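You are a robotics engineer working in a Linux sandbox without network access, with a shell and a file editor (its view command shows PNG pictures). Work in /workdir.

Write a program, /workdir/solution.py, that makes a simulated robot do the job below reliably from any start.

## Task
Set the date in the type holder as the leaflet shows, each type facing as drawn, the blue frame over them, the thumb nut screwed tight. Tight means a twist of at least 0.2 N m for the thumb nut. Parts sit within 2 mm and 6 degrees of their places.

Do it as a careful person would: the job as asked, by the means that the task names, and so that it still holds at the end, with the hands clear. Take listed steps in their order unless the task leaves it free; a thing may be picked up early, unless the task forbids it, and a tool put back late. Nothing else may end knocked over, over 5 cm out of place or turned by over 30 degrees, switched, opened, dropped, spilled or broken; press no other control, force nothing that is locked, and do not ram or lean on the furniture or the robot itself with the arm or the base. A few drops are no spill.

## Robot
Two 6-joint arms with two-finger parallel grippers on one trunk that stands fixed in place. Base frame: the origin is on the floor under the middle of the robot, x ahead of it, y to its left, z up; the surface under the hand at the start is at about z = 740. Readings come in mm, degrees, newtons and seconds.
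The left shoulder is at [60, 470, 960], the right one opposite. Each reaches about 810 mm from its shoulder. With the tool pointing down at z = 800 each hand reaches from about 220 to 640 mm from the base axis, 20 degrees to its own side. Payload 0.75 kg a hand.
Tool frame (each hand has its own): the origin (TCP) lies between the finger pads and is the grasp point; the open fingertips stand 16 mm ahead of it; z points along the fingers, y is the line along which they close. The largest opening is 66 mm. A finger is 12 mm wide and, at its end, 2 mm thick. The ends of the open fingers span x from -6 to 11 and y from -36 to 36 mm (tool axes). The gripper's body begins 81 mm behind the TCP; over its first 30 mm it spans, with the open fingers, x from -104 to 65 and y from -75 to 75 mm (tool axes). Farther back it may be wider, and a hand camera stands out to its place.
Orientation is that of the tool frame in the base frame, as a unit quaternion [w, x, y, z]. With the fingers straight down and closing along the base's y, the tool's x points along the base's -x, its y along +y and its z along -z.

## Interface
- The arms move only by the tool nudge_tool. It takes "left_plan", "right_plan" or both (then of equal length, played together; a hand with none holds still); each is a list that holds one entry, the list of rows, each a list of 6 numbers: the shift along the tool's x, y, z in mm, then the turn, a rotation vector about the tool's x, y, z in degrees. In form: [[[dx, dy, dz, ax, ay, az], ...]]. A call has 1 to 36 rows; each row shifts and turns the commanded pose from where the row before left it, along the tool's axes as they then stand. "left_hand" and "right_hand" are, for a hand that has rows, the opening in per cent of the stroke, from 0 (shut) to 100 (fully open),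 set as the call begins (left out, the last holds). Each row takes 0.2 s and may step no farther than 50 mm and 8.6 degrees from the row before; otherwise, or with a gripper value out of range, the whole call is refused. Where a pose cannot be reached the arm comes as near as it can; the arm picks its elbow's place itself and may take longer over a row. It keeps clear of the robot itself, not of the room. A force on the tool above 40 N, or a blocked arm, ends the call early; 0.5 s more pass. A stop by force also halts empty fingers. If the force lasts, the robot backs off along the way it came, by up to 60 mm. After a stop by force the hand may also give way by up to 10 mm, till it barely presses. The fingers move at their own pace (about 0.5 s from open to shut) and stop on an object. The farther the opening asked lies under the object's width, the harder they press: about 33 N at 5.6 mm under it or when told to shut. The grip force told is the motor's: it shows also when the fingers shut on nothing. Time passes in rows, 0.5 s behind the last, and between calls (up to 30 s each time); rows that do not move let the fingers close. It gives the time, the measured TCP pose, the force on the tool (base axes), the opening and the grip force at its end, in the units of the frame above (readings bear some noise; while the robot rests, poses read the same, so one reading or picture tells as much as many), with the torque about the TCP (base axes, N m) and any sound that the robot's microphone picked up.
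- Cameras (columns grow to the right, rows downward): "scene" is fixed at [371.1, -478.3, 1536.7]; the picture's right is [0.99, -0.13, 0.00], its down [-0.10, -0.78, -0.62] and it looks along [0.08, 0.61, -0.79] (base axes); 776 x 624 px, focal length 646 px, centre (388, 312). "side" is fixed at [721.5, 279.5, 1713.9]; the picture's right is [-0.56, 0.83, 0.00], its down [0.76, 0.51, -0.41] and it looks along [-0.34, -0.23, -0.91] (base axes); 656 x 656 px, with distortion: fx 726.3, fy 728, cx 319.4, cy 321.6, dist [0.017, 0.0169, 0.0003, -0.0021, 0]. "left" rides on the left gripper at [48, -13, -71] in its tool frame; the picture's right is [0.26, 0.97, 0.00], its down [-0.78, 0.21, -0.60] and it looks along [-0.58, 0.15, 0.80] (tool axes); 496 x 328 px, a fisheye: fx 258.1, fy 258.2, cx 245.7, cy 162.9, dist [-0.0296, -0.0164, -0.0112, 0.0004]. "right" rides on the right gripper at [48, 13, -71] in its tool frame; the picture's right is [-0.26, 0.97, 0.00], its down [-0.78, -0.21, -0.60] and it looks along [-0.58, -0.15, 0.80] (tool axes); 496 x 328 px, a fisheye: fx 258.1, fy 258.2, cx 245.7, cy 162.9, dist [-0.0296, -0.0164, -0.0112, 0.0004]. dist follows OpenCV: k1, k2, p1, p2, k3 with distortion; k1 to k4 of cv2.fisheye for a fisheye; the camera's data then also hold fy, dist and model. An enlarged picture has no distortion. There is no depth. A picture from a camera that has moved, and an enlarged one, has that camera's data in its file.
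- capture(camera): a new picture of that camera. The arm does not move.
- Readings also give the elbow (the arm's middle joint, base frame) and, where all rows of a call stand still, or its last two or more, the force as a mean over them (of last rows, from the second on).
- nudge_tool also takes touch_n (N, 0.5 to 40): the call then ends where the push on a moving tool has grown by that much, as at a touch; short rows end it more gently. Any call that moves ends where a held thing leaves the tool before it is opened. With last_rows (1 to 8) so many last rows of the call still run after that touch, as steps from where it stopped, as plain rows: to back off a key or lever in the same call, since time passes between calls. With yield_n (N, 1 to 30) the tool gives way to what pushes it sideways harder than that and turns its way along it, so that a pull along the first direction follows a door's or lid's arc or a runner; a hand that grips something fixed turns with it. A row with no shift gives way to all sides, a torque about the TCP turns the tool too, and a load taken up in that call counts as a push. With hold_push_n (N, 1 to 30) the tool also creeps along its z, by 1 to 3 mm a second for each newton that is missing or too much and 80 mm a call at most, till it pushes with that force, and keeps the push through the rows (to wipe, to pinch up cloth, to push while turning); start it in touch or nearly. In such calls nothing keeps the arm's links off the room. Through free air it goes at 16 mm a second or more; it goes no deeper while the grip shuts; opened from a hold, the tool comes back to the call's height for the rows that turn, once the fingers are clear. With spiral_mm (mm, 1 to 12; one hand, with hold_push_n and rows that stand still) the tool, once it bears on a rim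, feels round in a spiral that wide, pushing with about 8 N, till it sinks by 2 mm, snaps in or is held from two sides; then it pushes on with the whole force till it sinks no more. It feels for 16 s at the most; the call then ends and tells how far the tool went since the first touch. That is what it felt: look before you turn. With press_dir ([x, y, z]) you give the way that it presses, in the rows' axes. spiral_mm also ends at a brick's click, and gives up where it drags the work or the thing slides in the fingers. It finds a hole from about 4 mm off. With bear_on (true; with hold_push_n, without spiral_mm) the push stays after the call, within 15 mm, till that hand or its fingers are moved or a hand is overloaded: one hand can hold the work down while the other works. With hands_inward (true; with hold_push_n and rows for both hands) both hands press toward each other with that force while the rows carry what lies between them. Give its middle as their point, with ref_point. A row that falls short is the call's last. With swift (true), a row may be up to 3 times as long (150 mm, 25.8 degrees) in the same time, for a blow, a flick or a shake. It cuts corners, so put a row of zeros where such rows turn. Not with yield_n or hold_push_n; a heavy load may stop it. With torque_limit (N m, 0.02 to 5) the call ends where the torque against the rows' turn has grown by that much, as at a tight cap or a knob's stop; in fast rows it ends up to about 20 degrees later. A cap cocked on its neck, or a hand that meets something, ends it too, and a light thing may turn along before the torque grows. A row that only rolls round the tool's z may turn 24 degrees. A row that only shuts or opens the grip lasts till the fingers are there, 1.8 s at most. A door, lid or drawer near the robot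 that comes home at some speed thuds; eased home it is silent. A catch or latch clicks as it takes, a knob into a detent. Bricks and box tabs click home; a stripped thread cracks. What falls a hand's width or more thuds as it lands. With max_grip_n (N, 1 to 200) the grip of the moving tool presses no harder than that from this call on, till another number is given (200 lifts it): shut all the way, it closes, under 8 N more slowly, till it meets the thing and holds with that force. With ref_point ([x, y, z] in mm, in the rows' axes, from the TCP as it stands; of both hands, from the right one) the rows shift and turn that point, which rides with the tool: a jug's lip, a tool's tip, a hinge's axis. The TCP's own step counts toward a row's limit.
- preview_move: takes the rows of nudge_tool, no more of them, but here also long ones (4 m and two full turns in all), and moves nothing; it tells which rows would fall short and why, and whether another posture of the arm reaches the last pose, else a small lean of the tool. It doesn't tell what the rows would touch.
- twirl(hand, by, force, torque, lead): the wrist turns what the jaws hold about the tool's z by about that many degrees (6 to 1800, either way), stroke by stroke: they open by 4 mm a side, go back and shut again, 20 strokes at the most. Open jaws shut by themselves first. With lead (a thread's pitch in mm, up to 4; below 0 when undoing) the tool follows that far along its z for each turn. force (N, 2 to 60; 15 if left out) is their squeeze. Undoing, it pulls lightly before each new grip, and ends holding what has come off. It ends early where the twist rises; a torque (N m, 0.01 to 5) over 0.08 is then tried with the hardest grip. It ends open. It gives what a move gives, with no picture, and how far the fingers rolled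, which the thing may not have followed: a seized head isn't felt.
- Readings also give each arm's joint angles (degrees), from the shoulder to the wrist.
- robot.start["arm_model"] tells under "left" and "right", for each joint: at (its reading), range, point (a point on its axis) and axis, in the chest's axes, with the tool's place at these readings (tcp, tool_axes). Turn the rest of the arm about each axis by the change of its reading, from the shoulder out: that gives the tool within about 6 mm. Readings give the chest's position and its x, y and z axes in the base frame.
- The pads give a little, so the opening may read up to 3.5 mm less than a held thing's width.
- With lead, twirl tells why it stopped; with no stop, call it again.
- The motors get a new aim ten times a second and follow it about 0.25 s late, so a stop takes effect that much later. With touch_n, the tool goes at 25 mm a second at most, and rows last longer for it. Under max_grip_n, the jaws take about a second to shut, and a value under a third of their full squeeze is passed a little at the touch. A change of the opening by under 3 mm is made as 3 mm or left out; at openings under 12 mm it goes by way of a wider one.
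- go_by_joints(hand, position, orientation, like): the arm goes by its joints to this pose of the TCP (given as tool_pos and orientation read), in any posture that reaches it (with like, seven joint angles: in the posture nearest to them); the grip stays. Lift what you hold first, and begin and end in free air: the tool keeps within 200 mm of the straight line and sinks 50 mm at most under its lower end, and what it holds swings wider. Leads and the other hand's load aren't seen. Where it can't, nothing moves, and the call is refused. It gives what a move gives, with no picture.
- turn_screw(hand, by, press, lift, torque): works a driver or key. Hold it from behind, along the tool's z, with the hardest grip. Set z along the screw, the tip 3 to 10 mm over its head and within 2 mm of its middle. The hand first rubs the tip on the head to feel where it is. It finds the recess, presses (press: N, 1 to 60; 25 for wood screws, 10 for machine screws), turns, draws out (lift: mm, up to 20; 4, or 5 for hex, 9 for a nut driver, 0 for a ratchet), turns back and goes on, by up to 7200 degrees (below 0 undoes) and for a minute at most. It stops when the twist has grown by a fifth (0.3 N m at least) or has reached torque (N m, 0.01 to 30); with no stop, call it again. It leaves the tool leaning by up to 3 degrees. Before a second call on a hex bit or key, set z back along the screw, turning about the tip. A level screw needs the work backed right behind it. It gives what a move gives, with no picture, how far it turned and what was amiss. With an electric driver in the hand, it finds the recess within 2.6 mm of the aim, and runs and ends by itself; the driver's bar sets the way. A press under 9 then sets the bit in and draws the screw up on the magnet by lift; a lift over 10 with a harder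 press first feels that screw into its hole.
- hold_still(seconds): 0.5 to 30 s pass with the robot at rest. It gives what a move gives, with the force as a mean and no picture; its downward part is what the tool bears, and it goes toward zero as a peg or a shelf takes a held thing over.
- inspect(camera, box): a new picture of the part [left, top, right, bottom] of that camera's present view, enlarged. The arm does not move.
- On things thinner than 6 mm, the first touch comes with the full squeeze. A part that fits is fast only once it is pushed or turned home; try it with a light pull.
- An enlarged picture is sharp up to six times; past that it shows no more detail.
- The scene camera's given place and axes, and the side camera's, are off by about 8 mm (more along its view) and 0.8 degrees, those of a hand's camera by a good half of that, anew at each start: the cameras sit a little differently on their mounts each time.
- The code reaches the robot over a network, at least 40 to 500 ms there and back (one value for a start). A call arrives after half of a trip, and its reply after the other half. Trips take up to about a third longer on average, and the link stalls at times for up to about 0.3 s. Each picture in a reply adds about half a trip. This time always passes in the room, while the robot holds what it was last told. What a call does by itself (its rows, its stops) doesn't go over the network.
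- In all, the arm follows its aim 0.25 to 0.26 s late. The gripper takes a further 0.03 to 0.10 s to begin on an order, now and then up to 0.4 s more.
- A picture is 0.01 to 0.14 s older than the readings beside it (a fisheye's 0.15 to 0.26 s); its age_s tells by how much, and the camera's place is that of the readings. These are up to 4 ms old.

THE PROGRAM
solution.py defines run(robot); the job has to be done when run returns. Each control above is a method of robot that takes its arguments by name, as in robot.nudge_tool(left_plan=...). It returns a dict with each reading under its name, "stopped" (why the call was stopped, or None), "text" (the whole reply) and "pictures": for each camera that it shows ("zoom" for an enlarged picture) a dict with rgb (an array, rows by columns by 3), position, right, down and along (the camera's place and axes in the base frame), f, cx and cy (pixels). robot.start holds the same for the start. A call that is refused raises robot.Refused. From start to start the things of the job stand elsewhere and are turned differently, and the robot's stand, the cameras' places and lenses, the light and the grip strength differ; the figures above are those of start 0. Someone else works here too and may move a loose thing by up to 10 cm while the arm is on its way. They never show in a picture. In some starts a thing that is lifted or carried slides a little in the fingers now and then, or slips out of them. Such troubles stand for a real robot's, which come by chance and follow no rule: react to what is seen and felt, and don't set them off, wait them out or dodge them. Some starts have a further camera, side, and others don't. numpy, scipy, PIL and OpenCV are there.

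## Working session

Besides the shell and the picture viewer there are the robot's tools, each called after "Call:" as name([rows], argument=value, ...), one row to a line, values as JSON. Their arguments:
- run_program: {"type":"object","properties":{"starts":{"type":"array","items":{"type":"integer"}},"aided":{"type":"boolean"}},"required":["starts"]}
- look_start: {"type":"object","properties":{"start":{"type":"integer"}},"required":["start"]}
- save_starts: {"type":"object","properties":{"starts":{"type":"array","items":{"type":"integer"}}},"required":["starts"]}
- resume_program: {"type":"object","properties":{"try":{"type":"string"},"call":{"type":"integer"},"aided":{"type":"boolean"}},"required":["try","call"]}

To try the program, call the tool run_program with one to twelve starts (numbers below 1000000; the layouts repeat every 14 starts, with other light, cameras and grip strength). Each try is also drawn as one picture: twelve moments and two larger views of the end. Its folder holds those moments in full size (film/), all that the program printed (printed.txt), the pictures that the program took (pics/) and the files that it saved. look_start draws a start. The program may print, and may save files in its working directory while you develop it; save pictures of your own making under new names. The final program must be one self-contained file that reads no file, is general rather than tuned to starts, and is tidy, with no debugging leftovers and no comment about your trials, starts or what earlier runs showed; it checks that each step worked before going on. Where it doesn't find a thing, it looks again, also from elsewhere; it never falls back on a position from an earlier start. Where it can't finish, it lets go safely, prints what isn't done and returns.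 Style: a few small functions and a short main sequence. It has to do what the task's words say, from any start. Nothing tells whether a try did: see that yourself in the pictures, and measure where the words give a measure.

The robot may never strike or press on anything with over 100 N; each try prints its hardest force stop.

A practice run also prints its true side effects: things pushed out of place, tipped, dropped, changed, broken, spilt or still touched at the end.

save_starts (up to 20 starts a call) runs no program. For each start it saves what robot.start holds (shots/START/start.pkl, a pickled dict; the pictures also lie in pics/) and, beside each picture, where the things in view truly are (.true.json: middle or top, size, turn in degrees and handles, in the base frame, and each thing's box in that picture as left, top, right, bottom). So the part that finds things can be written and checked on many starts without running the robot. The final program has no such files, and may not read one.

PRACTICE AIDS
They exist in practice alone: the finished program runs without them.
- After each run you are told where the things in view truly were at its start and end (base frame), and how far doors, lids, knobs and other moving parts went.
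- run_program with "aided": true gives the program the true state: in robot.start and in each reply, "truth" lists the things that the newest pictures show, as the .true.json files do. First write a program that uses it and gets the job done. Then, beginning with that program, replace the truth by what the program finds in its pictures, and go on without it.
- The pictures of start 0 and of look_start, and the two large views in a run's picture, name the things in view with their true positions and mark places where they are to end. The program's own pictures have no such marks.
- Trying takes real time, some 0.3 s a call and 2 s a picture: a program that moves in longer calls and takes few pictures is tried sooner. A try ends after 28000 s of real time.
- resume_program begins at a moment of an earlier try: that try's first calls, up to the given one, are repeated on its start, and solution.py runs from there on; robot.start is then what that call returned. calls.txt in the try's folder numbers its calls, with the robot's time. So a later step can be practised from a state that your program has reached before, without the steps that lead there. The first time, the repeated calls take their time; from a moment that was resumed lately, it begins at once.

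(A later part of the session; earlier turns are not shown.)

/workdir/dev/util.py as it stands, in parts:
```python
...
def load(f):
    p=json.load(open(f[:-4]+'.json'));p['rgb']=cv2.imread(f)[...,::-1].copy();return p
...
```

Call:
run_program(starts=[162,163,164,165,166,167,168,169,170,171,172,173])

```text
start 162: the program ran to its end; ended at 1136 s after 505 calls; force stops 0; side effects: none; picture: runs/060_start162/film.png
truly, at the start (base frame, mm): type holder middle [396.0, 106.0, 761.0], turned 49.0 degrees; figure one type middle [381.0, -76.0, 755.0], turned -99.0 degrees; letter kay type middle [594.0, -41.0, 755.0], turned 102.0 degrees; figure two type middle [306.0, -313.0, 755.0], turned 60.0 degrees; figure seven type middle [626.0, -163.0, 755.0], turned 73.0 degrees; figure two type middle [332.0, -100.0, 755.0], turned 51.0 degrees; blue clamp frame middle [504.0, 365.0, 758.0], turned -79.0 degrees; thumb nut middle [598.0, 171.0, 746.0], turned -5.0 degrees; figure five type middle [476.0, -176.0, 763.0], turned -90.0 degrees; type board middle [505.0, -245.0, 744.0], turned -90.0 degrees; figure three type middle [534.0, -245.0, 763.0], turned -90.0 degrees; frame rest middle [504.0, 365.0, 748.0], turned -79.0 degrees
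truly, at the end (base frame, mm): type holder middle [389.0, 112.0, 761.0], turned 56.0 degrees; figure one type middle [406.0, 138.0, 767.0], turned 56.0 degrees; letter kay type middle [382.0, 102.0, 767.0], turned 56.0 degrees; figure two type middle [396.0, 122.0, 767.0], turned 56.0 degrees; figure seven type middle [422.0, 160.0, 767.0], turned 56.0 degrees; figure two type middle [432.0, 176.0, 767.0], turned 56.0 degrees; blue clamp frame middle [407.0, 139.0, 768.0], turned 55.0 degrees; thumb nut middle [456.0, 212.0, 776.0], turned -81.0 degrees; figure five type middle [476.0, -176.0, 763.0], turned -90.0 degrees
The date is set, the frame is on and the nut is tight.

start 163: the program ran to its end; ended at 1152 s after 557 calls; force stops 0; side effects: none; picture: runs/060_start163/film.png
truly, at the start (base frame, mm): type holder middle [364.0, 33.0, 761.0], turned -38.0 degrees; figure one type middle [378.0, -284.0, 755.0], turned -28.0 degrees; letter kay type middle [380.0, -160.0, 755.0], turned 104.0 degrees; figure two type middle [556.0, -165.0, 748.0], turned 50.0 degrees; figure seven type middle [690.0, -238.0, 755.0], turned 144.0 degrees; figure two type middle [575.0, -102.0, 755.0], turned 98.0 degrees; blue clamp frame middle [476.0, 260.0, 758.0], turned -62.0 degrees; thumb nut middle [566.0, 74.0, 746.0], turned 131.0 degrees; frame rest middle [476.0, 260.0, 748.0], turned -62.0 degrees; figure five type middle [488.0, -207.0, 763.0], turned -91.0 degrees; type board middle [516.0, -276.0, 744.0], turned -91.0 degrees; figure three type middle [545.0, -276.0, 763.0], turned -91.0 degrees
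truly, at the end (base frame, mm): type holder middle [359.0, 25.0, 761.0], turned -45.0 degrees; figure one type middle [381.0, 2.0, 767.0], turned -45.0 degrees; letter kay type middle [351.0, 33.0, 767.0], turned -45.0 degrees; figure two type middle [369.0, 16.0, 767.0], turned -44.0 degrees; figure seven type middle [401.0, -17.0, 767.0], turned -45.0 degrees; figure two type middle [414.0, -30.0, 767.0], turned -45.0 degrees; blue clamp frame middle [382.0, 1.0, 768.0], turned 135.0 degrees; thumb nut middle [444.0, -60.0, 776.0], turned 121.0 degrees
The date is set, the frame is on and the nut is tight.

start 164: the program ran to its end; ended at 2404 s after 1275 calls; force stops 0; side effects: none; picture: runs/060_start164/film.png
truly, at the start (base frame, mm): type holder middle [418.0, 161.0, 761.0], turned -179.0 degrees; figure one type middle [410.0, -216.0, 755.0], turned -26.0 degrees; letter kay type middle [611.0, -264.0, 755.0], turned 32.0 degrees; figure two type middle [391.0, 65.0, 755.0], turned 106.0 degrees; figure seven type middle [474.0, -290.0, 755.0], turned -112.0 degrees; figure two type middle [289.0, -66.0, 755.0], turned -143.0 degrees; blue clamp frame middle [536.0, 398.0, 758.0], turned -77.0 degrees; thumb nut middle [440.0, 47.0, 746.0], turned -106.0 degrees; figure five type middle [476.0, -76.0, 763.0], turned -90.0 degrees; type board middle [505.0, -145.0, 744.0], turned -90.0 degrees; figure three type middle [534.0, -145.0, 763.0], turned -90.0 degrees; date type leaflet middle [743.0, 38.0, 873.0], turned -72.0 degrees
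truly, at the end (base frame, mm): type holder middle [418.0, 161.0, 761.0], turned -179.0 degrees; figure one type middle [387.0, 161.0, 767.0], turned -179.0 degrees; letter kay type middle [611.0, -264.0, 755.0], turned 32.0 degrees; figure two type middle [405.0, 161.0, 767.0], turned -178.0 degrees; figure seven type middle [360.0, 160.0, 767.0], turned -179.0 degrees; figure two type middle [289.0, -66.0, 755.0], turned -143.0 degrees; blue clamp frame middle [536.0, 398.0, 758.0], turned -77.0 degrees; thumb nut middle [440.0, 47.0, 746.0], turned -106.0 degrees
Setback: a part is not where it was.
Setback: a type is not the one expected.
Setback: a part was not found.
Setback: a part was not found.
Setback: a part was not found.
Setback: a part was not found.
Setback: a part was not found.
Setback: a part was not found.
Setback: a part was not found.
Setback: a part was not found.
Setback: a part was not found.
Setback: a part was not found.
Setback: a part was not found.
Setback: a part was not found.
Setback: a part was not found.
Setback: a part was not found.
Not done: type K, frame, thumb nut

start 165: the program ran to its end; ended at 1259 s after 568 calls; force stops 0; side effects: none; picture: runs/060_start165/film.png
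truly, at the start (base frame, mm): type holder middle [560.0, 44.0, 761.0], turned -13.0 degrees; figure one type middle [614.0, -46.0, 755.0], turned 31.0 degrees; letter kay type middle [435.0, -98.0, 755.0], turned -99.0 degrees; figure two type middle [473.0, -401.0, 755.0], turned 85.0 degrees; figure seven type middle [415.0, -235.0, 755.0], turned 119.0 degrees; figure two type middle [762.0, -324.0, 755.0], turned 146.0 degrees; blue clamp frame middle [609.0, 291.0, 758.0], turned -108.0 degrees; thumb nut middle [414.0, 241.0, 746.0], turned 116.0 degrees; figure five type middle [576.0, -226.0, 763.0], turned -90.0 degrees; type board middle [605.0, -295.0, 744.0], turned -90.0 degrees; figure three type middle [634.0, -295.0, 763.0], turned -90.0 degrees
truly, at the end (base frame, mm): type holder middle [387.0, 130.0, 761.0], turned 1.0 degrees; figure one type middle [418.0, 130.0, 767.0], turned 1.0 degrees; letter kay type middle [375.0, 130.0, 767.0], turned 1.0 degrees; figure two type middle [464.0, 130.0, 767.0], turned 1.0 degrees; figure seven type middle [446.0, 130.0, 767.0], turned 1.0 degrees; figure two type middle [400.0, 130.0, 767.0], turned 1.0 degrees; blue clamp frame middle [420.0, 130.0, 768.0], turned 1.0 degrees; thumb nut middle [508.0, 131.0, 776.0], turned -99.0 degrees
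Setback: the left arm was stopped: stopped in row 1 (left hand): the held thing left the tool; the commanded pose is now the measured one.
The date is set, the frame is on and the nut is tight.

start 166: the program ran to its end; ended at 1009 s after 537 calls; force stops 1, the hardest at 40 N; side effects: none; picture: runs/060_start166/film.png
truly, at the start (base frame, mm): type holder middle [415.0, 31.0, 761.0], turned -158.0 degrees; figure one type middle [493.0, -136.0, 755.0], turned -7.0 degrees; letter kay type middle [396.0, -214.0, 755.0], turned -149.0 degrees; figure two type middle [664.0, -353.0, 755.0], turned 86.0 degrees; figure seven type middle [329.0, -255.0, 755.0], turned -103.0 degrees; figure two type middle [615.0, 28.0, 755.0], turned -117.0 degrees; blue clamp frame middle [611.0, 197.0, 758.0], turned -81.0 degrees; thumb nut middle [480.0, 219.0, 746.0], turned 110.0 degrees; figure five type middle [526.0, -226.0, 763.0], turned -90.0 degrees; type board middle [555.0, -295.0, 744.0], turned -90.0 degrees; figure three type middle [584.0, -295.0, 763.0], turned -90.0 degrees
truly, at the end (base frame, mm): type holder middle [414.0, 115.0, 761.0], turned -165.0 degrees; figure one type middle [384.0, 107.0, 767.0], turned -165.0 degrees; letter kay type middle [426.0, 118.0, 767.0], turned -165.0 degrees; figure two type middle [402.0, 111.0, 767.0], turned -165.0 degrees; figure seven type middle [358.0, 100.0, 767.0], turned -166.0 degrees; figure two type middle [340.0, 95.0, 767.0], turned -165.0 degrees; blue clamp frame middle [383.0, 106.0, 768.0], turned -165.0 degrees; thumb nut middle [298.0, 84.0, 776.0], turned -125.0 degrees
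Setback: the left arm was stopped: stopped in row 14 (left hand): the force on the tool passed its limit at 40 N (the readings are from after the stop); the commanded pose is now the measured one.
The date is set, the frame is on and the nut is tight.

start 167: the program ran to its end; ended at 1764 s after 854 calls; force stops 0; side effects: none; picture: runs/060_start167/film.png
truly, at the start (base frame, mm): type holder middle [441.0, -80.0, 761.0], turned 7.0 degrees; figure one type middle [487.0, -427.0, 755.0], turned -7.0 degrees; letter kay type middle [290.0, -452.0, 755.0], turned 126.0 degrees; figure two type middle [378.0, -166.0, 755.0], turned 11.0 degrees; figure seven type middle [620.0, -132.0, 755.0], turned -26.0 degrees; figure two type middle [462.0, -160.0, 755.0], turned -139.0 degrees; blue clamp frame middle [568.0, 164.0, 758.0], turned -118.0 degrees; thumb nut middle [448.0, 263.0, 746.0], turned -135.0 degrees; figure five type middle [476.0, -226.0, 763.0], turned -90.0 degrees; figure three type middle [534.0, -295.0, 763.0], turned -90.0 degrees; type board middle [505.0, -295.0, 744.0], turned -90.0 degrees; frame rest middle [568.0, 164.0, 748.0], turned -118.0 degrees
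truly, at the end (base frame, mm): type holder middle [396.0, -134.0, 761.0], turned -3.0 degrees; figure one type middle [428.0, -135.0, 767.0], turned -3.0 degrees; letter kay type middle [384.0, -133.0, 767.0], turned -3.0 degrees; figure two type middle [409.0, -134.0, 767.0], turned -3.0 degrees; figure seven type middle [454.0, -136.0, 767.0], turned -3.0 degrees; figure two type middle [473.0, -137.0, 767.0], turned -3.0 degrees; blue clamp frame middle [429.0, -135.0, 768.0], turned -3.0 degrees; thumb nut middle [516.0, -140.0, 776.0], turned 133.0 degrees; figure five type middle [476.0, -226.0, 763.0], turned -90.0 degrees
Setback: the right arm was stopped: stopped in row 20 (right hand): the held thing left the tool; the commanded pose is now the measured one.
Setback: the right arm was stopped: stopped in row 7 (right hand): the held thing left the tool; the commanded pose is now the measured one.
Setback: the right arm was stopped: stopped in row 6 (right hand): the held thing left the tool; the commanded pose is now the measured one.
Setback: the right arm was stopped: stopped in row 22 (right hand): the held thing left the tool; the commanded pose is now the measured one.
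Setback: the part did not come down on the table.
Setback: the right arm was stopped: stopped in row 8 (right hand): the held thing left the tool; the commanded pose is now the measured one.
The date is set, the frame is on and the nut is tight.

start 168: the program ran to its end; ended at 959 s after 491 calls; force stops 0; side effects: none; picture: runs/060_start168/film.png
truly, at the start (base frame, mm): type holder middle [415.0, 55.0, 761.0], turned 174.0 degrees; figure one type middle [605.0, -212.0, 755.0], turned -118.0 degrees; letter kay type middle [422.0, -39.0, 755.0], turned 62.0 degrees; figure two type middle [591.0, -92.0, 755.0], turned 170.0 degrees; figure seven type middle [472.0, 137.0, 755.0], turned 54.0 degrees; figure two type middle [335.0, -227.0, 755.0], turned -83.0 degrees; blue clamp frame middle [455.0, 361.0, 758.0], turned -74.0 degrees; thumb nut middle [604.0, 60.0, 746.0], turned -75.0 degrees; frame rest middle [455.0, 361.0, 748.0], turned -74.0 degrees; figure five type middle [476.0, -76.0, 763.0], turned -90.0 degrees
truly, at the end (base frame, mm): type holder middle [413.0, 62.0, 761.0], turned 168.0 degrees; figure one type middle [382.0, 69.0, 767.0], turned 168.0 degrees; letter kay type middle [425.0, 60.0, 767.0], turned 168.0 degrees; figure two type middle [401.0, 65.0, 767.0], turned 168.0 degrees; figure seven type middle [356.0, 74.0, 767.0], turned 168.0 degrees; figure two type middle [338.0, 78.0, 767.0], turned 168.0 degrees; blue clamp frame middle [381.0, 68.0, 768.0], turned -12.0 degrees; thumb nut middle [295.0, 87.0, 776.0], turned 2.0 degrees; frame rest middle [455.0, 361.0, 748.0], turned -74.0 degrees
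The date is set, the frame is on and the nut is tight.

start 169: the program ran to its end; ended at 1020 s after 523 calls; force stops 0; side effects: none; picture: runs/060_start169/film.png
truly, at the start (base frame, mm): type holder middle [341.0, 176.0, 761.0], turned 75.0 degrees; figure one type middle [517.0, -346.0, 748.0], turned 115.0 degrees; letter kay type middle [692.0, -298.0, 755.0], turned 157.0 degrees; figure two type middle [348.0, -372.0, 755.0], turned 0.0 degrees; figure seven type middle [435.0, -176.0, 760.0], turned -122.0 degrees; figure two type middle [291.0, -31.0, 755.0], turned -166.0 degrees; blue clamp frame middle [507.0, 304.0, 758.0], turned -86.0 degrees; thumb nut middle [540.0, 108.0, 746.0], turned -6.0 degrees; figure five type middle [481.0, -154.0, 763.0], turned -102.0 degrees; frame rest middle [507.0, 304.0, 748.0], turned -86.0 degrees; type board middle [496.0, -227.0, 744.0], turned -102.0 degrees; figure three type middle [524.0, -233.0, 763.0], turned -102.0 degrees; blue dosing cup middle [515.0, 470.0, 758.0], turned -90.0 degrees; blue dosing cup middle [440.0, 515.0, 758.0], turned -90.0 degrees; steel hopper middle [625.0, 450.0, 786.0], turned -90.0 degrees; date type leaflet middle [719.0, -41.0, 873.0], turned -88.0 degrees
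truly, at the end (base frame, mm): type holder middle [334.0, 180.0, 761.0], turned 81.0 degrees; figure one type middle [340.0, 211.0, 767.0], turned 80.0 degrees; letter kay type middle [333.0, 168.0, 767.0], turned 80.0 degrees; figure two type middle [337.0, 192.0, 767.0], turned 81.0 degrees; figure seven type middle [344.0, 237.0, 767.0], turned 81.0 degrees; figure two type middle [347.0, 256.0, 767.0], turned 81.0 degrees; blue clamp frame middle [340.0, 212.0, 768.0], turned -100.0 degrees; thumb nut middle [354.0, 299.0, 776.0], turned -9.0 degrees
The date is set, the frame is on and the nut is tight.

start 170: the program ran to its end; ended at 1061 s after 512 calls; force stops 0; side effects: none; picture: runs/060_start170/film.png
truly, at the start (base frame, mm): type holder middle [425.0, 73.0, 761.0], turned 32.0 degrees; figure one type middle [602.0, 17.0, 755.0], turned -12.0 degrees; letter kay type middle [410.0, -174.0, 755.0], turned -169.0 degrees; figure two type middle [674.0, -309.0, 755.0], turned 83.0 degrees; figure seven type middle [515.0, -122.0, 755.0], turned 102.0 degrees; figure two type middle [318.0, -144.0, 755.0], turned -2.0 degrees; blue clamp frame middle [605.0, 285.0, 758.0], turned -91.0 degrees; thumb nut middle [467.0, 247.0, 746.0], turned -150.0 degrees; figure five type middle [476.0, -176.0, 763.0], turned -90.0 degrees; type board middle [505.0, -245.0, 744.0], turned -90.0 degrees; figure three type middle [534.0, -245.0, 763.0], turned -90.0 degrees
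truly, at the end (base frame, mm): type holder middle [419.0, 82.0, 761.0], turned 40.0 degrees; figure one type middle [443.0, 103.0, 767.0], turned 40.0 degrees; letter kay type middle [410.0, 74.0, 767.0], turned 40.0 degrees; figure two type middle [479.0, 132.0, 767.0], turned 40.0 degrees; figure seven type middle [464.0, 120.0, 767.0], turned 40.0 degrees; figure two type middle [430.0, 91.0, 767.0], turned 40.0 degrees; blue clamp frame middle [445.0, 103.0, 768.0], turned -140.0 degrees; thumb nut middle [512.0, 160.0, 776.0], turned -158.0 degrees
The date is set, the frame is on and the nut is tight.

start 171: the program ran to its end; ended at 2857 s after 1276 calls; force stops 0; side effects: none; picture: runs/060_start171/film.png
truly, at the start (base frame, mm): type holder middle [338.0, 169.0, 761.0], turned 61.0 degrees; figure one type middle [621.0, -396.0, 755.0], turned -112.0 degrees; letter kay type middle [419.0, -416.0, 755.0], turned -76.0 degrees; figure two type middle [391.0, -262.0, 755.0], turned -138.0 degrees; figure seven type middle [554.0, -157.0, 755.0], turned -73.0 degrees; figure two type middle [454.0, -370.0, 763.0], turned -28.0 degrees; blue clamp frame middle [576.0, 237.0, 758.0], turned -100.0 degrees; thumb nut middle [508.0, -12.0, 746.0], turned 127.0 degrees; frame rest middle [576.0, 237.0, 748.0], turned -100.0 degrees; figure five type middle [456.0, -220.0, 763.0], turned -84.0 degrees; blue dosing cup middle [515.0, 470.0, 758.0], turned -90.0 degrees; figure three type middle [521.0, -282.0, 763.0], turned -84.0 degrees; type board middle [492.0, -285.0, 744.0], turned -84.0 degrees; blue dosing cup middle [440.0, 515.0, 758.0], turned -90.0 degrees; steel hopper middle [625.0, 450.0, 786.0], turned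 -90.0 degrees; blue dosing cup middle [440.0, 590.0, 758.0], turned -90.0 degrees
truly, at the end (base frame, mm): type holder middle [338.0, 169.0, 761.0], turned 61.0 degrees; figure one type middle [621.0, -396.0, 755.0], turned -112.0 degrees; letter kay type middle [419.0, -416.0, 755.0], turned -76.0 degrees; figure two type middle [412.0, -247.0, 748.0], turned -58.0 degrees; figure seven type middle [554.0, -157.0, 755.0], turned -73.0 degrees; figure two type middle [342.0, -252.0, 755.0], turned -81.0 degrees; blue clamp frame middle [576.0, 237.0, 758.0], turned -100.0 degrees; thumb nut middle [508.0, -12.0, 746.0], turned 127.0 degrees; figure five type middle [456.0, -220.0, 763.0], turned -84.0 degrees; type board middle [492.0, -285.0, 744.0], turned -84.0 degrees
Setback: the right arm was stopped: stopped in row 6 (right hand): the held thing left the tool; the commanded pose is now the measured one.
Setback: the right arm was stopped: stopped in row 5 (right hand): the held thing left the tool; the commanded pose is now the measured one.
Setback: the right arm was stopped: stopped in row 4 (right hand): the held thing left the tool; the commanded pose is now the measured one.
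Not done: type 2, type 7, type 1, type 2, type K, frame, thumb nut

start 172: the program ran to its end; ended at 1237 s after 592 calls; force stops 0; side effects: none; picture: runs/060_start172/film.png
truly, at the start (base frame, mm): type holder middle [314.0, 31.0, 761.0], turned -69.0 degrees; figure one type middle [392.0, -282.0, 755.0], turned -47.0 degrees; letter kay type middle [316.0, -251.0, 755.0], turned 9.0 degrees; figure two type middle [476.0, -405.0, 755.0], turned -103.0 degrees; figure seven type middle [553.0, 25.0, 755.0], turned 87.0 degrees; figure two type middle [417.0, -102.0, 755.0], turned -111.0 degrees; blue clamp frame middle [482.0, 244.0, 758.0], turned -59.0 degrees; thumb nut middle [604.0, 89.0, 746.0], turned 115.0 degrees; frame rest middle [482.0, 244.0, 748.0], turned -59.0 degrees; figure five type middle [476.0, -176.0, 763.0], turned -90.0 degrees; type board middle [505.0, -245.0, 744.0], turned -90.0 degrees; figure three type middle [534.0, -245.0, 763.0], turned -90.0 degrees
truly, at the end (base frame, mm): type holder middle [306.0, 26.0, 761.0], turned -77.0 degrees; figure one type middle [313.0, -5.0, 767.0], turned -77.0 degrees; letter kay type middle [303.0, 38.0, 767.0], turned -77.0 degrees; figure two type middle [324.0, -48.0, 767.0], turned -77.0 degrees; figure seven type middle [319.0, -31.0, 767.0], turned -77.0 degrees; figure two type middle [309.0, 14.0, 767.0], turned -77.0 degrees; blue clamp frame middle [314.0, -6.0, 768.0], turned -77.0 degrees; thumb nut middle [334.0, -91.0, 776.0], turned -123.0 degrees
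Setback: a part is not where it was.
Setback: the right arm was stopped: stopped in row 7 (right hand): the held thing left the tool; the commanded pose is now the measured one.
Setback: the left arm was stopped: stopped in row 5 (left hand): the held thing left the tool; the commanded pose is now the measured one.
The date is set, the frame is on and the nut is tight.

start 173: the program ran to its end; ended at 1123 s after 580 calls; force stops 0; side effects: none; picture: runs/060_start173/film.png
truly, at the start (base frame, mm): type holder middle [485.0, 164.0, 761.0], turned -90.0 degrees; figure one type middle [610.0, 65.0, 755.0], turned 34.0 degrees; letter kay type middle [458.0, -165.0, 755.0], turned -150.0 degrees; figure two type middle [345.0, -30.0, 755.0], turned -138.0 degrees; figure seven type middle [562.0, 134.0, 755.0], turned 158.0 degrees; figure two type middle [647.0, -184.0, 755.0], turned 3.0 degrees; blue clamp frame middle [582.0, 358.0, 758.0], turned -104.0 degrees; thumb nut middle [382.0, 151.0, 746.0], turned 63.0 degrees; frame rest middle [582.0, 358.0, 748.0], turned -104.0 degrees; figure five type middle [526.0, -76.0, 763.0], turned -90.0 degrees; type board middle [555.0, -145.0, 744.0], turned -90.0 degrees; figure three type middle [584.0, -145.0, 763.0], turned -90.0 degrees; blue dosing cup middle [565.0, 620.0, 758.0], turned -90.0 degrees; date type leaflet middle [807.0, 155.0, 873.0], turned -108.0 degrees; blue dosing cup middle [490.0, 665.0, 758.0], turned -90.0 degrees; steel hopper middle [675.0, 600.0, 786.0], turned -90.0 degrees
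truly, at the end (base frame, mm): type holder middle [457.0, 191.0, 761.0], turned -97.0 degrees; figure one type middle [454.0, 159.0, 767.0], turned -97.0 degrees; letter kay type middle [459.0, 203.0, 767.0], turned -97.0 degrees; figure two type middle [448.0, 115.0, 767.0], turned -97.0 degrees; figure seven type middle [450.0, 133.0, 767.0], turned -97.0 degrees; figure two type middle [456.0, 177.0, 767.0], turned -97.0 degrees; blue clamp frame middle [454.0, 158.0, 768.0], turned 83.0 degrees; thumb nut middle [443.0, 71.0, 776.0], turned 126.0 degrees
Setback: a part is not where it was.
The date is set, the frame is on and the nut is tight.
```

```bash
cd /workdir; for s in 164 171; do echo == $s; grep "MOVE\|FAILED\|DONE" runs/060_start$s/log.txt | cut -c1-170 | head -34; done; sed -n 1,32p runs/060_start164/log.txt | cut -c1-170
```

```text
== 164
[79] MOVE 0 fit TYPE 2 [392.8  73.1 754.5] left 1.20 0.00 19.30 [44.5  0.  12.   0.   0.   0. ]
[107] DONE 1
[161] MOVE 1 set_down TYPE 7 [ 477.5 -279.   754.5] right 28.02 0.00 19.30 [370.   0. 740.   0.   0. 180.]
[218] MOVE 1 fit TYPE 7 [364.7  -0.3 754.5] left 20.82 0.00 19.30 [26.  0. 12.  0.  0.  0.]
[247] DONE 2
[282] MOVE 2 set_down TYPE 1 [ 413.  -206.   754.5] right 21.11 0.00 19.30 [370. -20. 740.   0.   0. -80.]
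[325] MOVE 2 fit TYPE 1 [388.1 -21.1 754.5] left 23.61 0.00 19.30 [-1.1  0.  12.   0.   0.   0. ]
[364] DONE 3
[421] MOVE 3 fit TYPE 2 [393.9 148.3 768.2] left 31.23 0.00 19.30 [-19.6   0.   12.    0.    0.    0. ]
[449] DONE 4
[491] MOVE 4 set_down TYPE K [ 613.1 -252.1  754.5] right 16.83 0.00 15.40 [390.   0. 740.   0.   0.   0.]
[494] FAILED a part is not where it was
[590] MOVE 4 set_down TYPE 1 [457.  138.4 767.4] left 18.65 0.00 19.30 [ 470.  300.  740.   -0.   -0. -140.]
[593] FAILED a type is not the one expected
[680] FAILED a part was not found
[726] FAILED a part was not found
[770] FAILED a part was not found
[817] FAILED a part was not found
[862] FAILED a part was not found
[907] FAILED a part was not found
[952] FAILED a part was not found
[1000] FAILED a part was not found
[1046] FAILED a part was not found
[1091] FAILED a part was not found
[1137] FAILED a part was not found
[1181] FAILED a part was not found
[1227] FAILED a part was not found
[1275] FAILED a part was not found
== 171
[97] MOVE 0 set_down TYPE 2 [ 442.6 -330.4  754.5] right 152.14 0.00 19.30 [ 390. -320.  740.    0.    0.  120.]
[207] MOVE 0 set_down TYPE 2 [ 409.3 -316.3  754.5] right 152.38 0.00 19.30 [ 330. -320.  740.    0.    0.  -80.]
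[271] MOVE 0 set_down TYPE 2 [ 356.2 -315.9  754.5] right 156.91 0.00 19.30 [ 330. -240.  740.    0.    0.  -80.]
[284] FAILED the right arm was stopped: stopped in row 6 (right hand): the held thing left the tool; the commanded pose is now the measured one
[408] MOVE 0 set_down TYPE None [ 406.9 -303.3  748. ] right 325.05 35.00 19.30 [ 350.7 -295.8  742.3   14.8   12.4  -99.2]
[472] MOVE 0 set_down TYPE 2 [ 366.8 -293.6  754.5] right 156.45 0.00 19.30 [ 330. -240.  740.    0.    0.    0.]
[534] MOVE 0 set_down TYPE 2 [ 329.  -236.5  754.5] right 152.51 0.00 19.30 [ 330. -320.  740.    0.    0.    0.]
[599] MOVE 0 set_down TYPE 2 [ 332.9 -322.6  754.5] right 155.03 0.00 19.30 [ 350. -240.  740.    0.    0.   40.]
[610] FAILED the right arm was stopped: stopped in row 5 (right hand): the held thing left the tool; the commanded pose is now the measured one
[720] MOVE 0 set_down TYPE 2 [ 329.9 -327.4  754.5] right 155.19 0.00 19.30 [ 350. -240.  740.    0.    0.  100.]
[786] MOVE 0 set_down TYPE 2 [ 349.  -240.6  754.5] right 152.38 0.00 19.30 [ 350. -320.  740.    0.    0.  100.]
[803] FAILED the right arm was stopped: stopped in row 4 (right hand): the held thing left the tool; the commanded pose is now the measured one
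[910] MOVE 0 set_down TYPE 2 [ 346.8 -317.4  754.5] right 156.26 0.00 19.30 [ 350. -240.  740.    0.    0.   60.]
[968] MOVE 0 set_down TYPE 2 [ 354.4 -235.9  754.5] right 152.53 0.00 19.30 [ 350. -320.  740.    0.    0.  100.]
[1024] MOVE 0 set_down TYPE 2 [ 355.3 -319.4  754.5] right 152.92 0.00 19.30 [ 350. -240.  740.    0.    0.  100.]
[1081] MOVE 0 set_down TYPE 2 [ 352.5 -234.8  754.5] right 152.56 0.00 19.30 [ 350. -320.  740.    0.    0.  100.]
[1136] MOVE 0 set_down TYPE 2 [ 355.7 -317.3  754.5] right 155.86 0.00 19.30 [ 350. -240.  740.   -0.   -0. -100.]
[1194] MOVE 0 set_down TYPE 2 [ 353.9 -234.9  754.5] right 152.56 0.00 19.30 [ 350. -320.  740.    0.    0.  -80.]
[1255] MOVE 0 set_down TYPE 2 [ 353.7 -317.5  754.5] right 155.86 0.00 19.30 [ 350. -240.  740.    0.    0.  -80.]
[2] calibrate left 1.00
[6] calibrate right 1.00
[9] examine 1 LEAFLET 0.78 None [763.6  41.3 731.6  -0.2  -0.5 -72.7]
[10] examine 2 FRAME 1.00 None [535.2 406.3 756.    0.1  -0.6 103.4]
[11] examine 3 BOARD 0.60 None None
[12] examine 4 TYPE 1.08 2 [406.3  66.1 727.3  -2.7  -0.4 107.5]
[13] examine 5 TYPE 1.27 1 [ 420.2 -212.4  733.3   -0.1   -1.   -25.4]
[14] examine 6 TYPE 1.23 2 [ 297.9  -63.3  732.2    0.1   -0.6 -142.3]
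[15] examine 7 TYPE 1.29 3 [ 543.9 -139.7  741.5    0.1   -0.4  -89.7]
[16] examine 8 TYPE 1.23 7 [ 485.5 -286.4  732.8    0.1    1.2 -111.7]
[17] examine 9 TYPE 1.26 K [ 630.9 -265.5  726.6    0.8    0.4   32.7]
[18] examine 10 NUT 0.60 None None
[20] LOOK right [ 420. -260.  940.    0.  180.    0.]
[22] examine 11 BOARD 0.98 None [ 507.8 -139.7  748.4   -0.7   -1.4   93.2]
[23] examine 12 TYPE 1.29 5 [476.7 -66.8 749.2   2.8  -2.2 -86.8]
[24] examine 13 NUT 0.60 None None
[25] examine 14 NUT 0.92 None [432.7  52.1 741.6   0.3  -2.8  17.9]
[28] LOOK left [420. 260. 940.   0. 180.   0.]
[32] LOOK right [400. -40. 940.   0. 180.   0.]
[36] LOOK right [ 300. -380.  940.    0.  180.    0.]
[40] LOOK left [300. 120. 940.   0. 180.   0.]
[42] examine 15 shape 0.94 None [ 383.7  172.1  736.5   -1.4   10.6 -179. ]
[46] sight 16 left shape 0.99 gap 66.00 in tool [-29.9  -6.  129.2]
[46] BEARING left 0.99 22.93 0.00 112.18 [-6.1  4.5  0.6] [-1.  -1.2 -0.6]
[49] examine 17 BOARD 0.70 None [ 542.4 -165.1  709.4   -0.1   -3.2   92.4]
[50] examine 18 TYPE 0.99 2 [405.3  66.7 728.1  -2.5  -0.5 107.6]
[51] examine 19 NUT 0.60 None None
[52] examine 20 NUT 0.60 None None
[53] examine 21 NUT 0.60 None None
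[55] LOOK right [ 420. -260.  940.    0.  180.    0.]
[57] examine 22 TYPE 1.29 5 [476.6 -66.7 749.6   2.9  -2.2 -86.9]
[58] examine 23 NUT 0.60 None None
```

View /workdir/runs/060_start164/film.png

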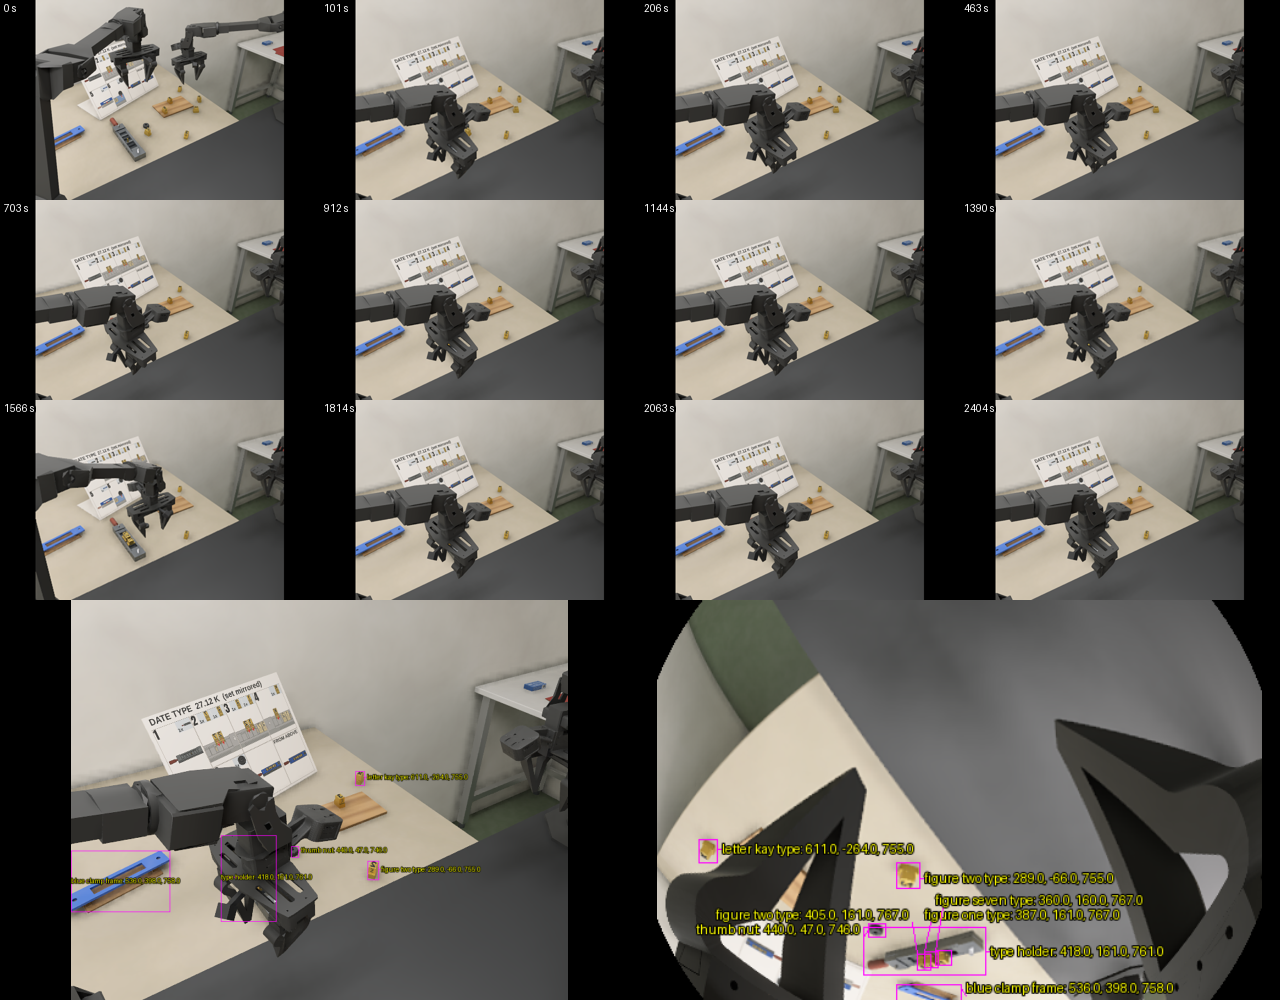

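View /workdir/runs/060_start171/film.png

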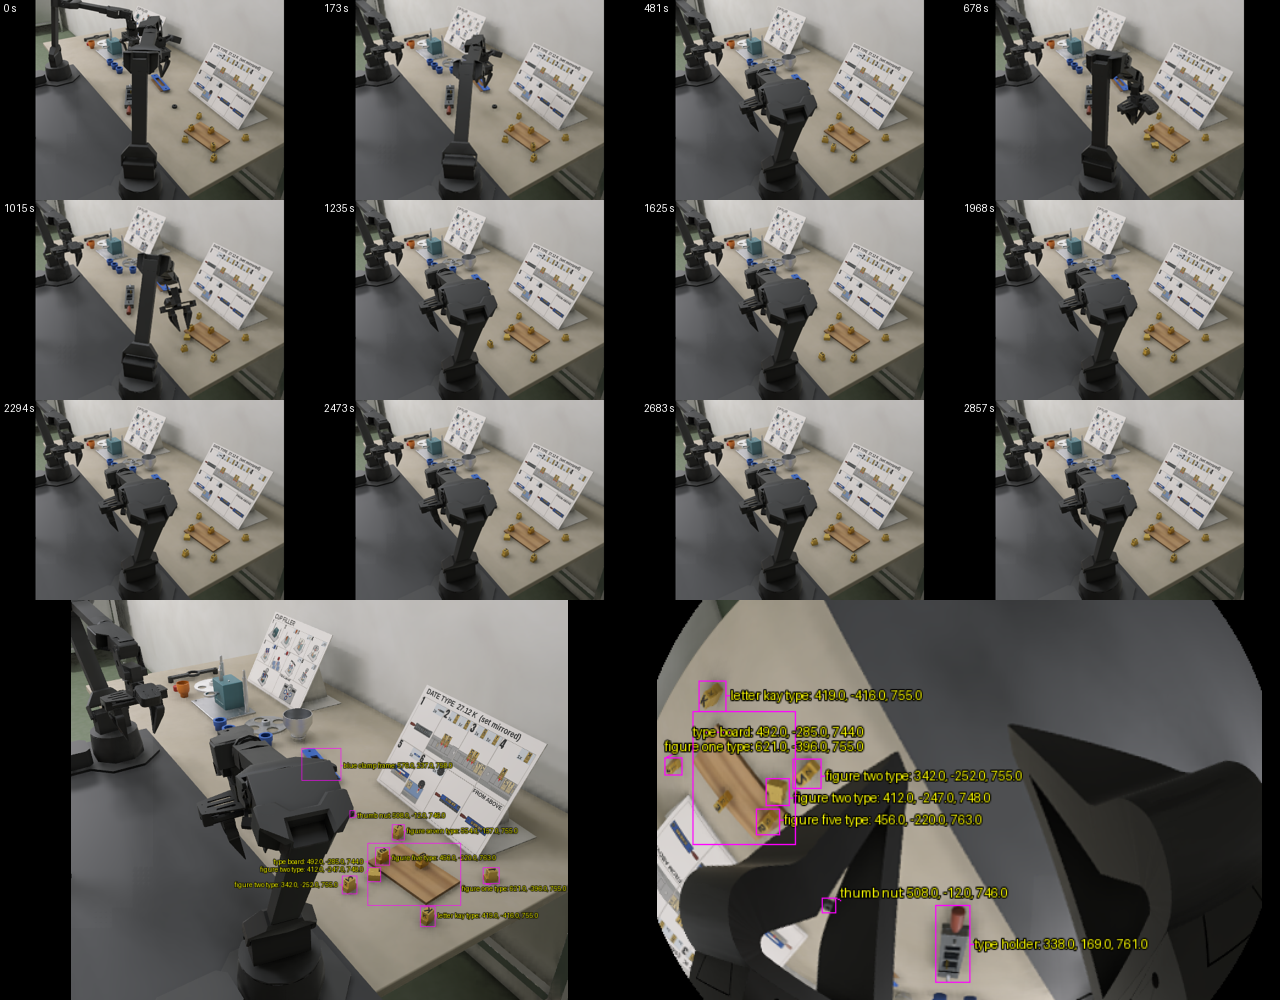

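```bash
cd /workdir; python3 - <<'E'
import glob,json,numpy as np
seen={}
for f in sorted(glob.glob('runs/*_start*/pics/000_scene.json')+glob.glob('shots/*/pics/000_scene.json')):
    s=int(f.split('start')[1].split('/')[0]) if 'runs' in f else int(f.split('/')[1])
    d=json.load(open(f));seen.setdefault(s,(np.round(d['position']),np.round(d['along'],2),round(d['f'])))
for s in sorted(seen,key=lambda s:np.arctan2(seen[s][0][1],seen[s][0][0]-450)): print(s,*seen[s],end=' | ')
E
```

```text
5 [ -84. -143. 1476.] [ 0.64  0.32 -0.69] 778 | 129 [ -22. -679. 1936.] [ 0.31  0.49 -0.82] 857 | 115 [-168. -930. 2217.] [ 0.33  0.52 -0.79] 857 | 171 [-191. -987. 1535.] [ 0.46  0.72 -0.52] 857 | 157 [  -7. -810. 1847.] [ 0.31  0.58 -0.75] 857 | 18 [ 132. -719. 1394.] [ 0.34  0.69 -0.64] 822 | 169 [ 160. -688. 1455.] [ 0.3   0.68 -0.67] 650 | 158 [ 137. -755. 1341.] [ 0.34  0.75 -0.56] 761 | 144 [ 152. -723. 1399.] [ 0.32  0.7  -0.64] 811 | 37 [ 252. -485. 1608.] [ 0.21  0.49 -0.85] 708 | 108 [ 161. -750. 1860.] [ 0.21  0.57 -0.79] 857 | 43 [ 175. -721. 1416.] [ 0.28  0.69 -0.67] 648 | 102 [ 168. -763. 1875.] [ 0.16  0.57 -0.81] 857 | 31 [ 185. -759. 1452.] [ 0.23  0.72 -0.65] 702 | 130 [ 232. -633. 1532.] [ 0.14  0.6  -0.79] 734 | 113 [ 233. -645. 1533.] [ 0.22  0.63 -0.74] 641 | 114 [ 224. -678. 1442.] [ 0.28  0.74 -0.61] 829 | 46 [ 169. -852. 1800.] [ 0.16  0.64 -0.76] 857 | 59 [ 210. -785. 1424.] [ 0.28  0.73 -0.63] 717 | 160 [ 261. -621. 1353.] [ 0.14  0.82 -0.56] 714 | 25 [ 172. -982. 1661.] [ 0.28  0.72 -0.64] 857 | 4 [  164. -1043.  1570.] [ 0.24  0.78 -0.58] 857 | 99 [ 264. -740. 1420.] [ 0.2   0.74 -0.64] 672 | 53 [ 314. -550. 1636.] [ 0.22  0.52 -0.83] 622 | 135 [ 282. -688. 1400.] [ 0.19  0.75 -0.63] 706 | 109 [  154. -1264.  1958.] [ 0.22  0.72 -0.66] 857 | 60 [ 272. -769.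 1372.] [ 0.09  0.78 -0.62] 683 | 136 [ 234. -984. 1611.] [ 0.16  0.79 -0.59] 857 | 10 [ 292. -723. 1377.] [ 0.17  0.8  -0.58] 736 | 32 [ 253. -983. 1675.] [ 0.09  0.74 -0.67] 857 | 85 [ 316. -680. 1511.] [ 0.14  0.67 -0.73] 642 | 172 [  258. -1055.  1574.] [ 0.09  0.8  -0.59] 857 | 116 [ 327. -729. 1440.] [ 0.02  0.73 -0.69] 651 | 150 [ 342. -641. 1506.] [ 0.11  0.71 -0.7 ] 678 | 14 [ 351. -592. 1398.] [ 0.2   0.72 -0.66] 665 | 57 [  269. -1094.  1517.] [ 0.17  0.82 -0.54] 857 | 0 [ 371. -478. 1537.] [ 0.08  0.61 -0.79] 646 | 81 [ 328. -796. 1354.] [ 0.17  0.79 -0.58] 691 | 154 [ 335. -915. 1541.] [ 0.09  0.81 -0.58] 857 | 140 [ 373. -921. 1537.] [ 0.05  0.8  -0.6 ] 857 | 94 [ 403. -643. 1509.] [ 0.04  0.71 -0.7 ] 672 | 11 [ 415. -537. 1662.] [ 0.08  0.51 -0.86] 606 | 66 [ 418. -734. 1378.] [ 0.02  0.81 -0.58] 725 | 137 [ 425. -632. 1584.] [ 0.05  0.61 -0.79] 618 | 168 [ 425. -888. 1550.] [ 0.01  0.79 -0.61] 857 | 42 [ 433. -638. 1329.] [ 0.    0.82 -0.58] 722 | 95 [ 441. -692. 1523.] [ 0.03  0.67 -0.74] 633 | 123 [ 444. -590. 1622.] [ 0.03  0.56 -0.82] 613 | 67 [ 443. -765. 1427.] [ 0.03  0.76 -0.65] 662 | 112 [ 450. -632. 1340.] [-0.02  0.81 -0.59] 721 | 151 [ 466. -792. 1385.] [-0.    0.79 -0.62] 680 | 173 [ 461. -406. 1570.] [-0.02  0.57 -0.82] 667 | 56 [ 483. -617. 1364.] [-0.06  0.79 -0.61] 714 | 44 [ 568. -634. 1518.] [-0.17  0.63 -0.76] 667 | 13 [ 598. -603. 1650.] [-0.18  0.5  -0.85] 700 | 155 [ 755. -761. 1855.] [-0.28  0.55 -0.79] 834 | 68 [ 794. -772. 1848.] [-0.28  0.53 -0.8 ] 857 | 141 [ 690. -477. 1636.] [-0.3   0.44 -0.84] 566 | 1 [ 768. -598. 1489.] [-0.39  0.58 -0.72] 593 | 117 [ 687. -430. 1517.] [-0.24  0.57 -0.79] 656 | 97 [ 799. -584. 1566.] [-0.41  0.5  -0.76] 678 | 152 [ 808. -596. 1491.] [-0.39  0.55 -0.74] 624 | 153 [ 792. -534. 1606.] [-0.38  0.44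 -0.82] 668 | 62 [ 858. -617. 1766.] [-0.39  0.54 -0.75] 857 | 17 [ 809. -505. 1583.] [-0.45  0.42 -0.79] 554 | 143 [ 775. -414. 1658.] [-0.41  0.33 -0.85] 546 | 7 [ 829. -416. 1645.] [-0.33  0.37 -0.87] 603 | 15 [ 868. -355. 1615.] [-0.46  0.34 -0.82] 556 | 165 [ 911. -384. 1633.] [-0.43  0.32 -0.85] 587 | 64 [ 864. -314. 1589.] [-0.47  0.39 -0.79] 698 | 149 [ 830. -288. 1624.] [-0.42  0.28 -0.86] 619 | 8 [ 858. -301. 1601.] [-0.46  0.37 -0.8 ] 696 | 20 [ 825. -163. 1622.] [-0.44  0.28 -0.85] 657 | 27 [ 764.  295. 1654.] [-0.32 -0.32 -0.89] 698 | 6 [ 860.  513. 1576.] [-0.49 -0.43 -0.75] 728 | 134 [ 810.  474. 1613.] [-0.4  -0.37 -0.84] 735 | 12 [ 775.  463. 1577.] [-0.33 -0.51 -0.79] 657 | 103 [ 779.  571. 1580.] [-0.36 -0.45 -0.82] 669 | 121 [ 772.  571. 1512.] [-0.35 -0.6  -0.72] 781 | 118 [ 793.  610. 1562.] [-0.42 -0.52 -0.74] 721 | 23 [ 723.  562. 1546.] [-0.3  -0.58 -0.76] 752 | 21 [ 688.  499. 1635.] [-0.2  -0.52 -0.83] 732 | 79 [ 863.  871. 1693.] [-0.33 -0.67 -0.67] 857 | 69 [ 673.  490. 1563.] [-0.23 -0.53 -0.81] 786 | 163 [ 725.  643. 1465.] [-0.31 -0.67 -0.67] 736 | 101 [ 587.  468. 1652.] [-0.24 -0.47 -0.85] 580 | 9 [ 511.  612. 1568.] [-0.09 -0.6  -0.79] 710 | 19 [ 518.  857. 1351.] [-0.01 -0.8  -0.59] 702 | 33 [ 513.  798. 1438.] [-0.01 -0.73 -0.68] 668 | 145 [ 470.  776. 1465.] [ 0.04 -0.71 -0.71] 664 | 47 [ 399. 1108. 1602.] [ 0.09 -0.78 -0.61] 857 | 110 [ 390.  697. 1453.] [ 0.06 -0.74 -0.67] 793 | 147 [ 336. 1054. 1578.] [ 0.09 -0.82 -0.56] 857 | 119 [ 379.  614. 1574.] [ 0.09 -0.65 -0.75] 666 | 133 [ 328. 1041. 1597.] [ 0.15 -0.81 -0.57] 857 | 159 [ 308.  823. 1369.] [ 0.23 -0.76 -0.6 ] 739 | 26 [ 271. 1030. 1572.] [ 0.14 -0.8  -0.58] 857 | 61 [ 254. 1076. 1612.] [ 0.22 -0.75 -0.62] 857 | 142 [ 309.  760. 1454.] [ 0.14 -0.74 -0.66] 790 | 22 [ 260. 1017.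 1696.] [ 0.14 -0.72 -0.68] 857 | 139 [ 319.  693. 1397.] [ 0.18 -0.76 -0.62] 778 | 120 [ 252. 1021. 1690.] [ 0.15 -0.72 -0.68] 857 | 16 [ 298.  781. 1420.] [ 0.15 -0.76 -0.63] 805 | 162 [ 242. 1037. 1668.] [ 0.16 -0.73 -0.66] 857 | 111 [ 245. 1012. 1535.] [ 0.21 -0.82 -0.54] 857 | 2 [ 276.  776. 1422.] [ 0.17 -0.76 -0.63] 826 | 148 [ 252.  883. 1834.] [ 0.18 -0.6  -0.78] 857 | 77 [ 336.  507. 1657.] [ 0.21 -0.54 -0.81] 653 | 170 [ 285.  731. 1486.] [ 0.17 -0.71 -0.69] 798 | 106 [ 275.  760. 1455.] [ 0.17 -0.7  -0.69] 656 | 75 [ 255.  828. 1335.] [ 0.29 -0.76 -0.58] 791 | 156 [ 267.  729. 1483.] [ 0.19 -0.7  -0.69] 824 | 138 [ 253.  737. 1369.] [ 0.22 -0.79 -0.57] 828 | 105 [ 260.  687. 1467.] [ 0.21 -0.73 -0.65] 716 | 161 [ 192.  906. 1741.] [ 0.21 -0.71 -0.67] 857 | 63 [ 145. 1052. 1516.] [ 0.29 -0.81 -0.5 ] 857 | 131 [ 136. 1082. 1551.] [ 0.33 -0.76 -0.57] 857 | 58 [ 172.  755. 1407.] [ 0.31 -0.74 -0.6 ] 857 | 29 [ 152.  772. 1360.] [ 0.22 -0.79 -0.57] 717 | 107 [ 168.  715. 1405.] [ 0.32 -0.72 -0.61] 726 | 132 [ -16. 1131. 1588.] [ 0.27 -0.74 -0.61] 857 | 3 [ 160.  671. 1448.] [ 0.26 -0.69 -0.67] 775 | 166 [ 158.  660. 1447.] [ 0.27 -0.71 -0.66] 735 | 55 [ 103.  764. 1821.] [ 0.29 -0.61 -0.74] 857 | 65 [ 114.  687. 1414.] [ 0.38 -0.69 -0.61] 733 | 100 [ 112.  637. 1522.] [ 0.33 -0.63 -0.7 ] 846 | 71 [ 151.  522. 1637.] [ 0.27 -0.54 -0.8 ] 642 | 167 [ 186.  455. 1638.] [ 0.3  -0.5  -0.81] 742 | 104 [-247. 1029. 1556.] [ 0.45 -0.7  -0.55] 857 | 146 [  42.  553. 1652.] [ 0.3  -0.47 -0.83] 782 | 73 [  29.  424. 1625.] [ 0.37 -0.47 -0.8 ] 751 | 122 [-220.  514. 1922.] [ 0.51 -0.38 -0.77] 857 | 164 [-270.  415. 1414.] [ 0.71 -0.43 -0.55] 717 | 
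```

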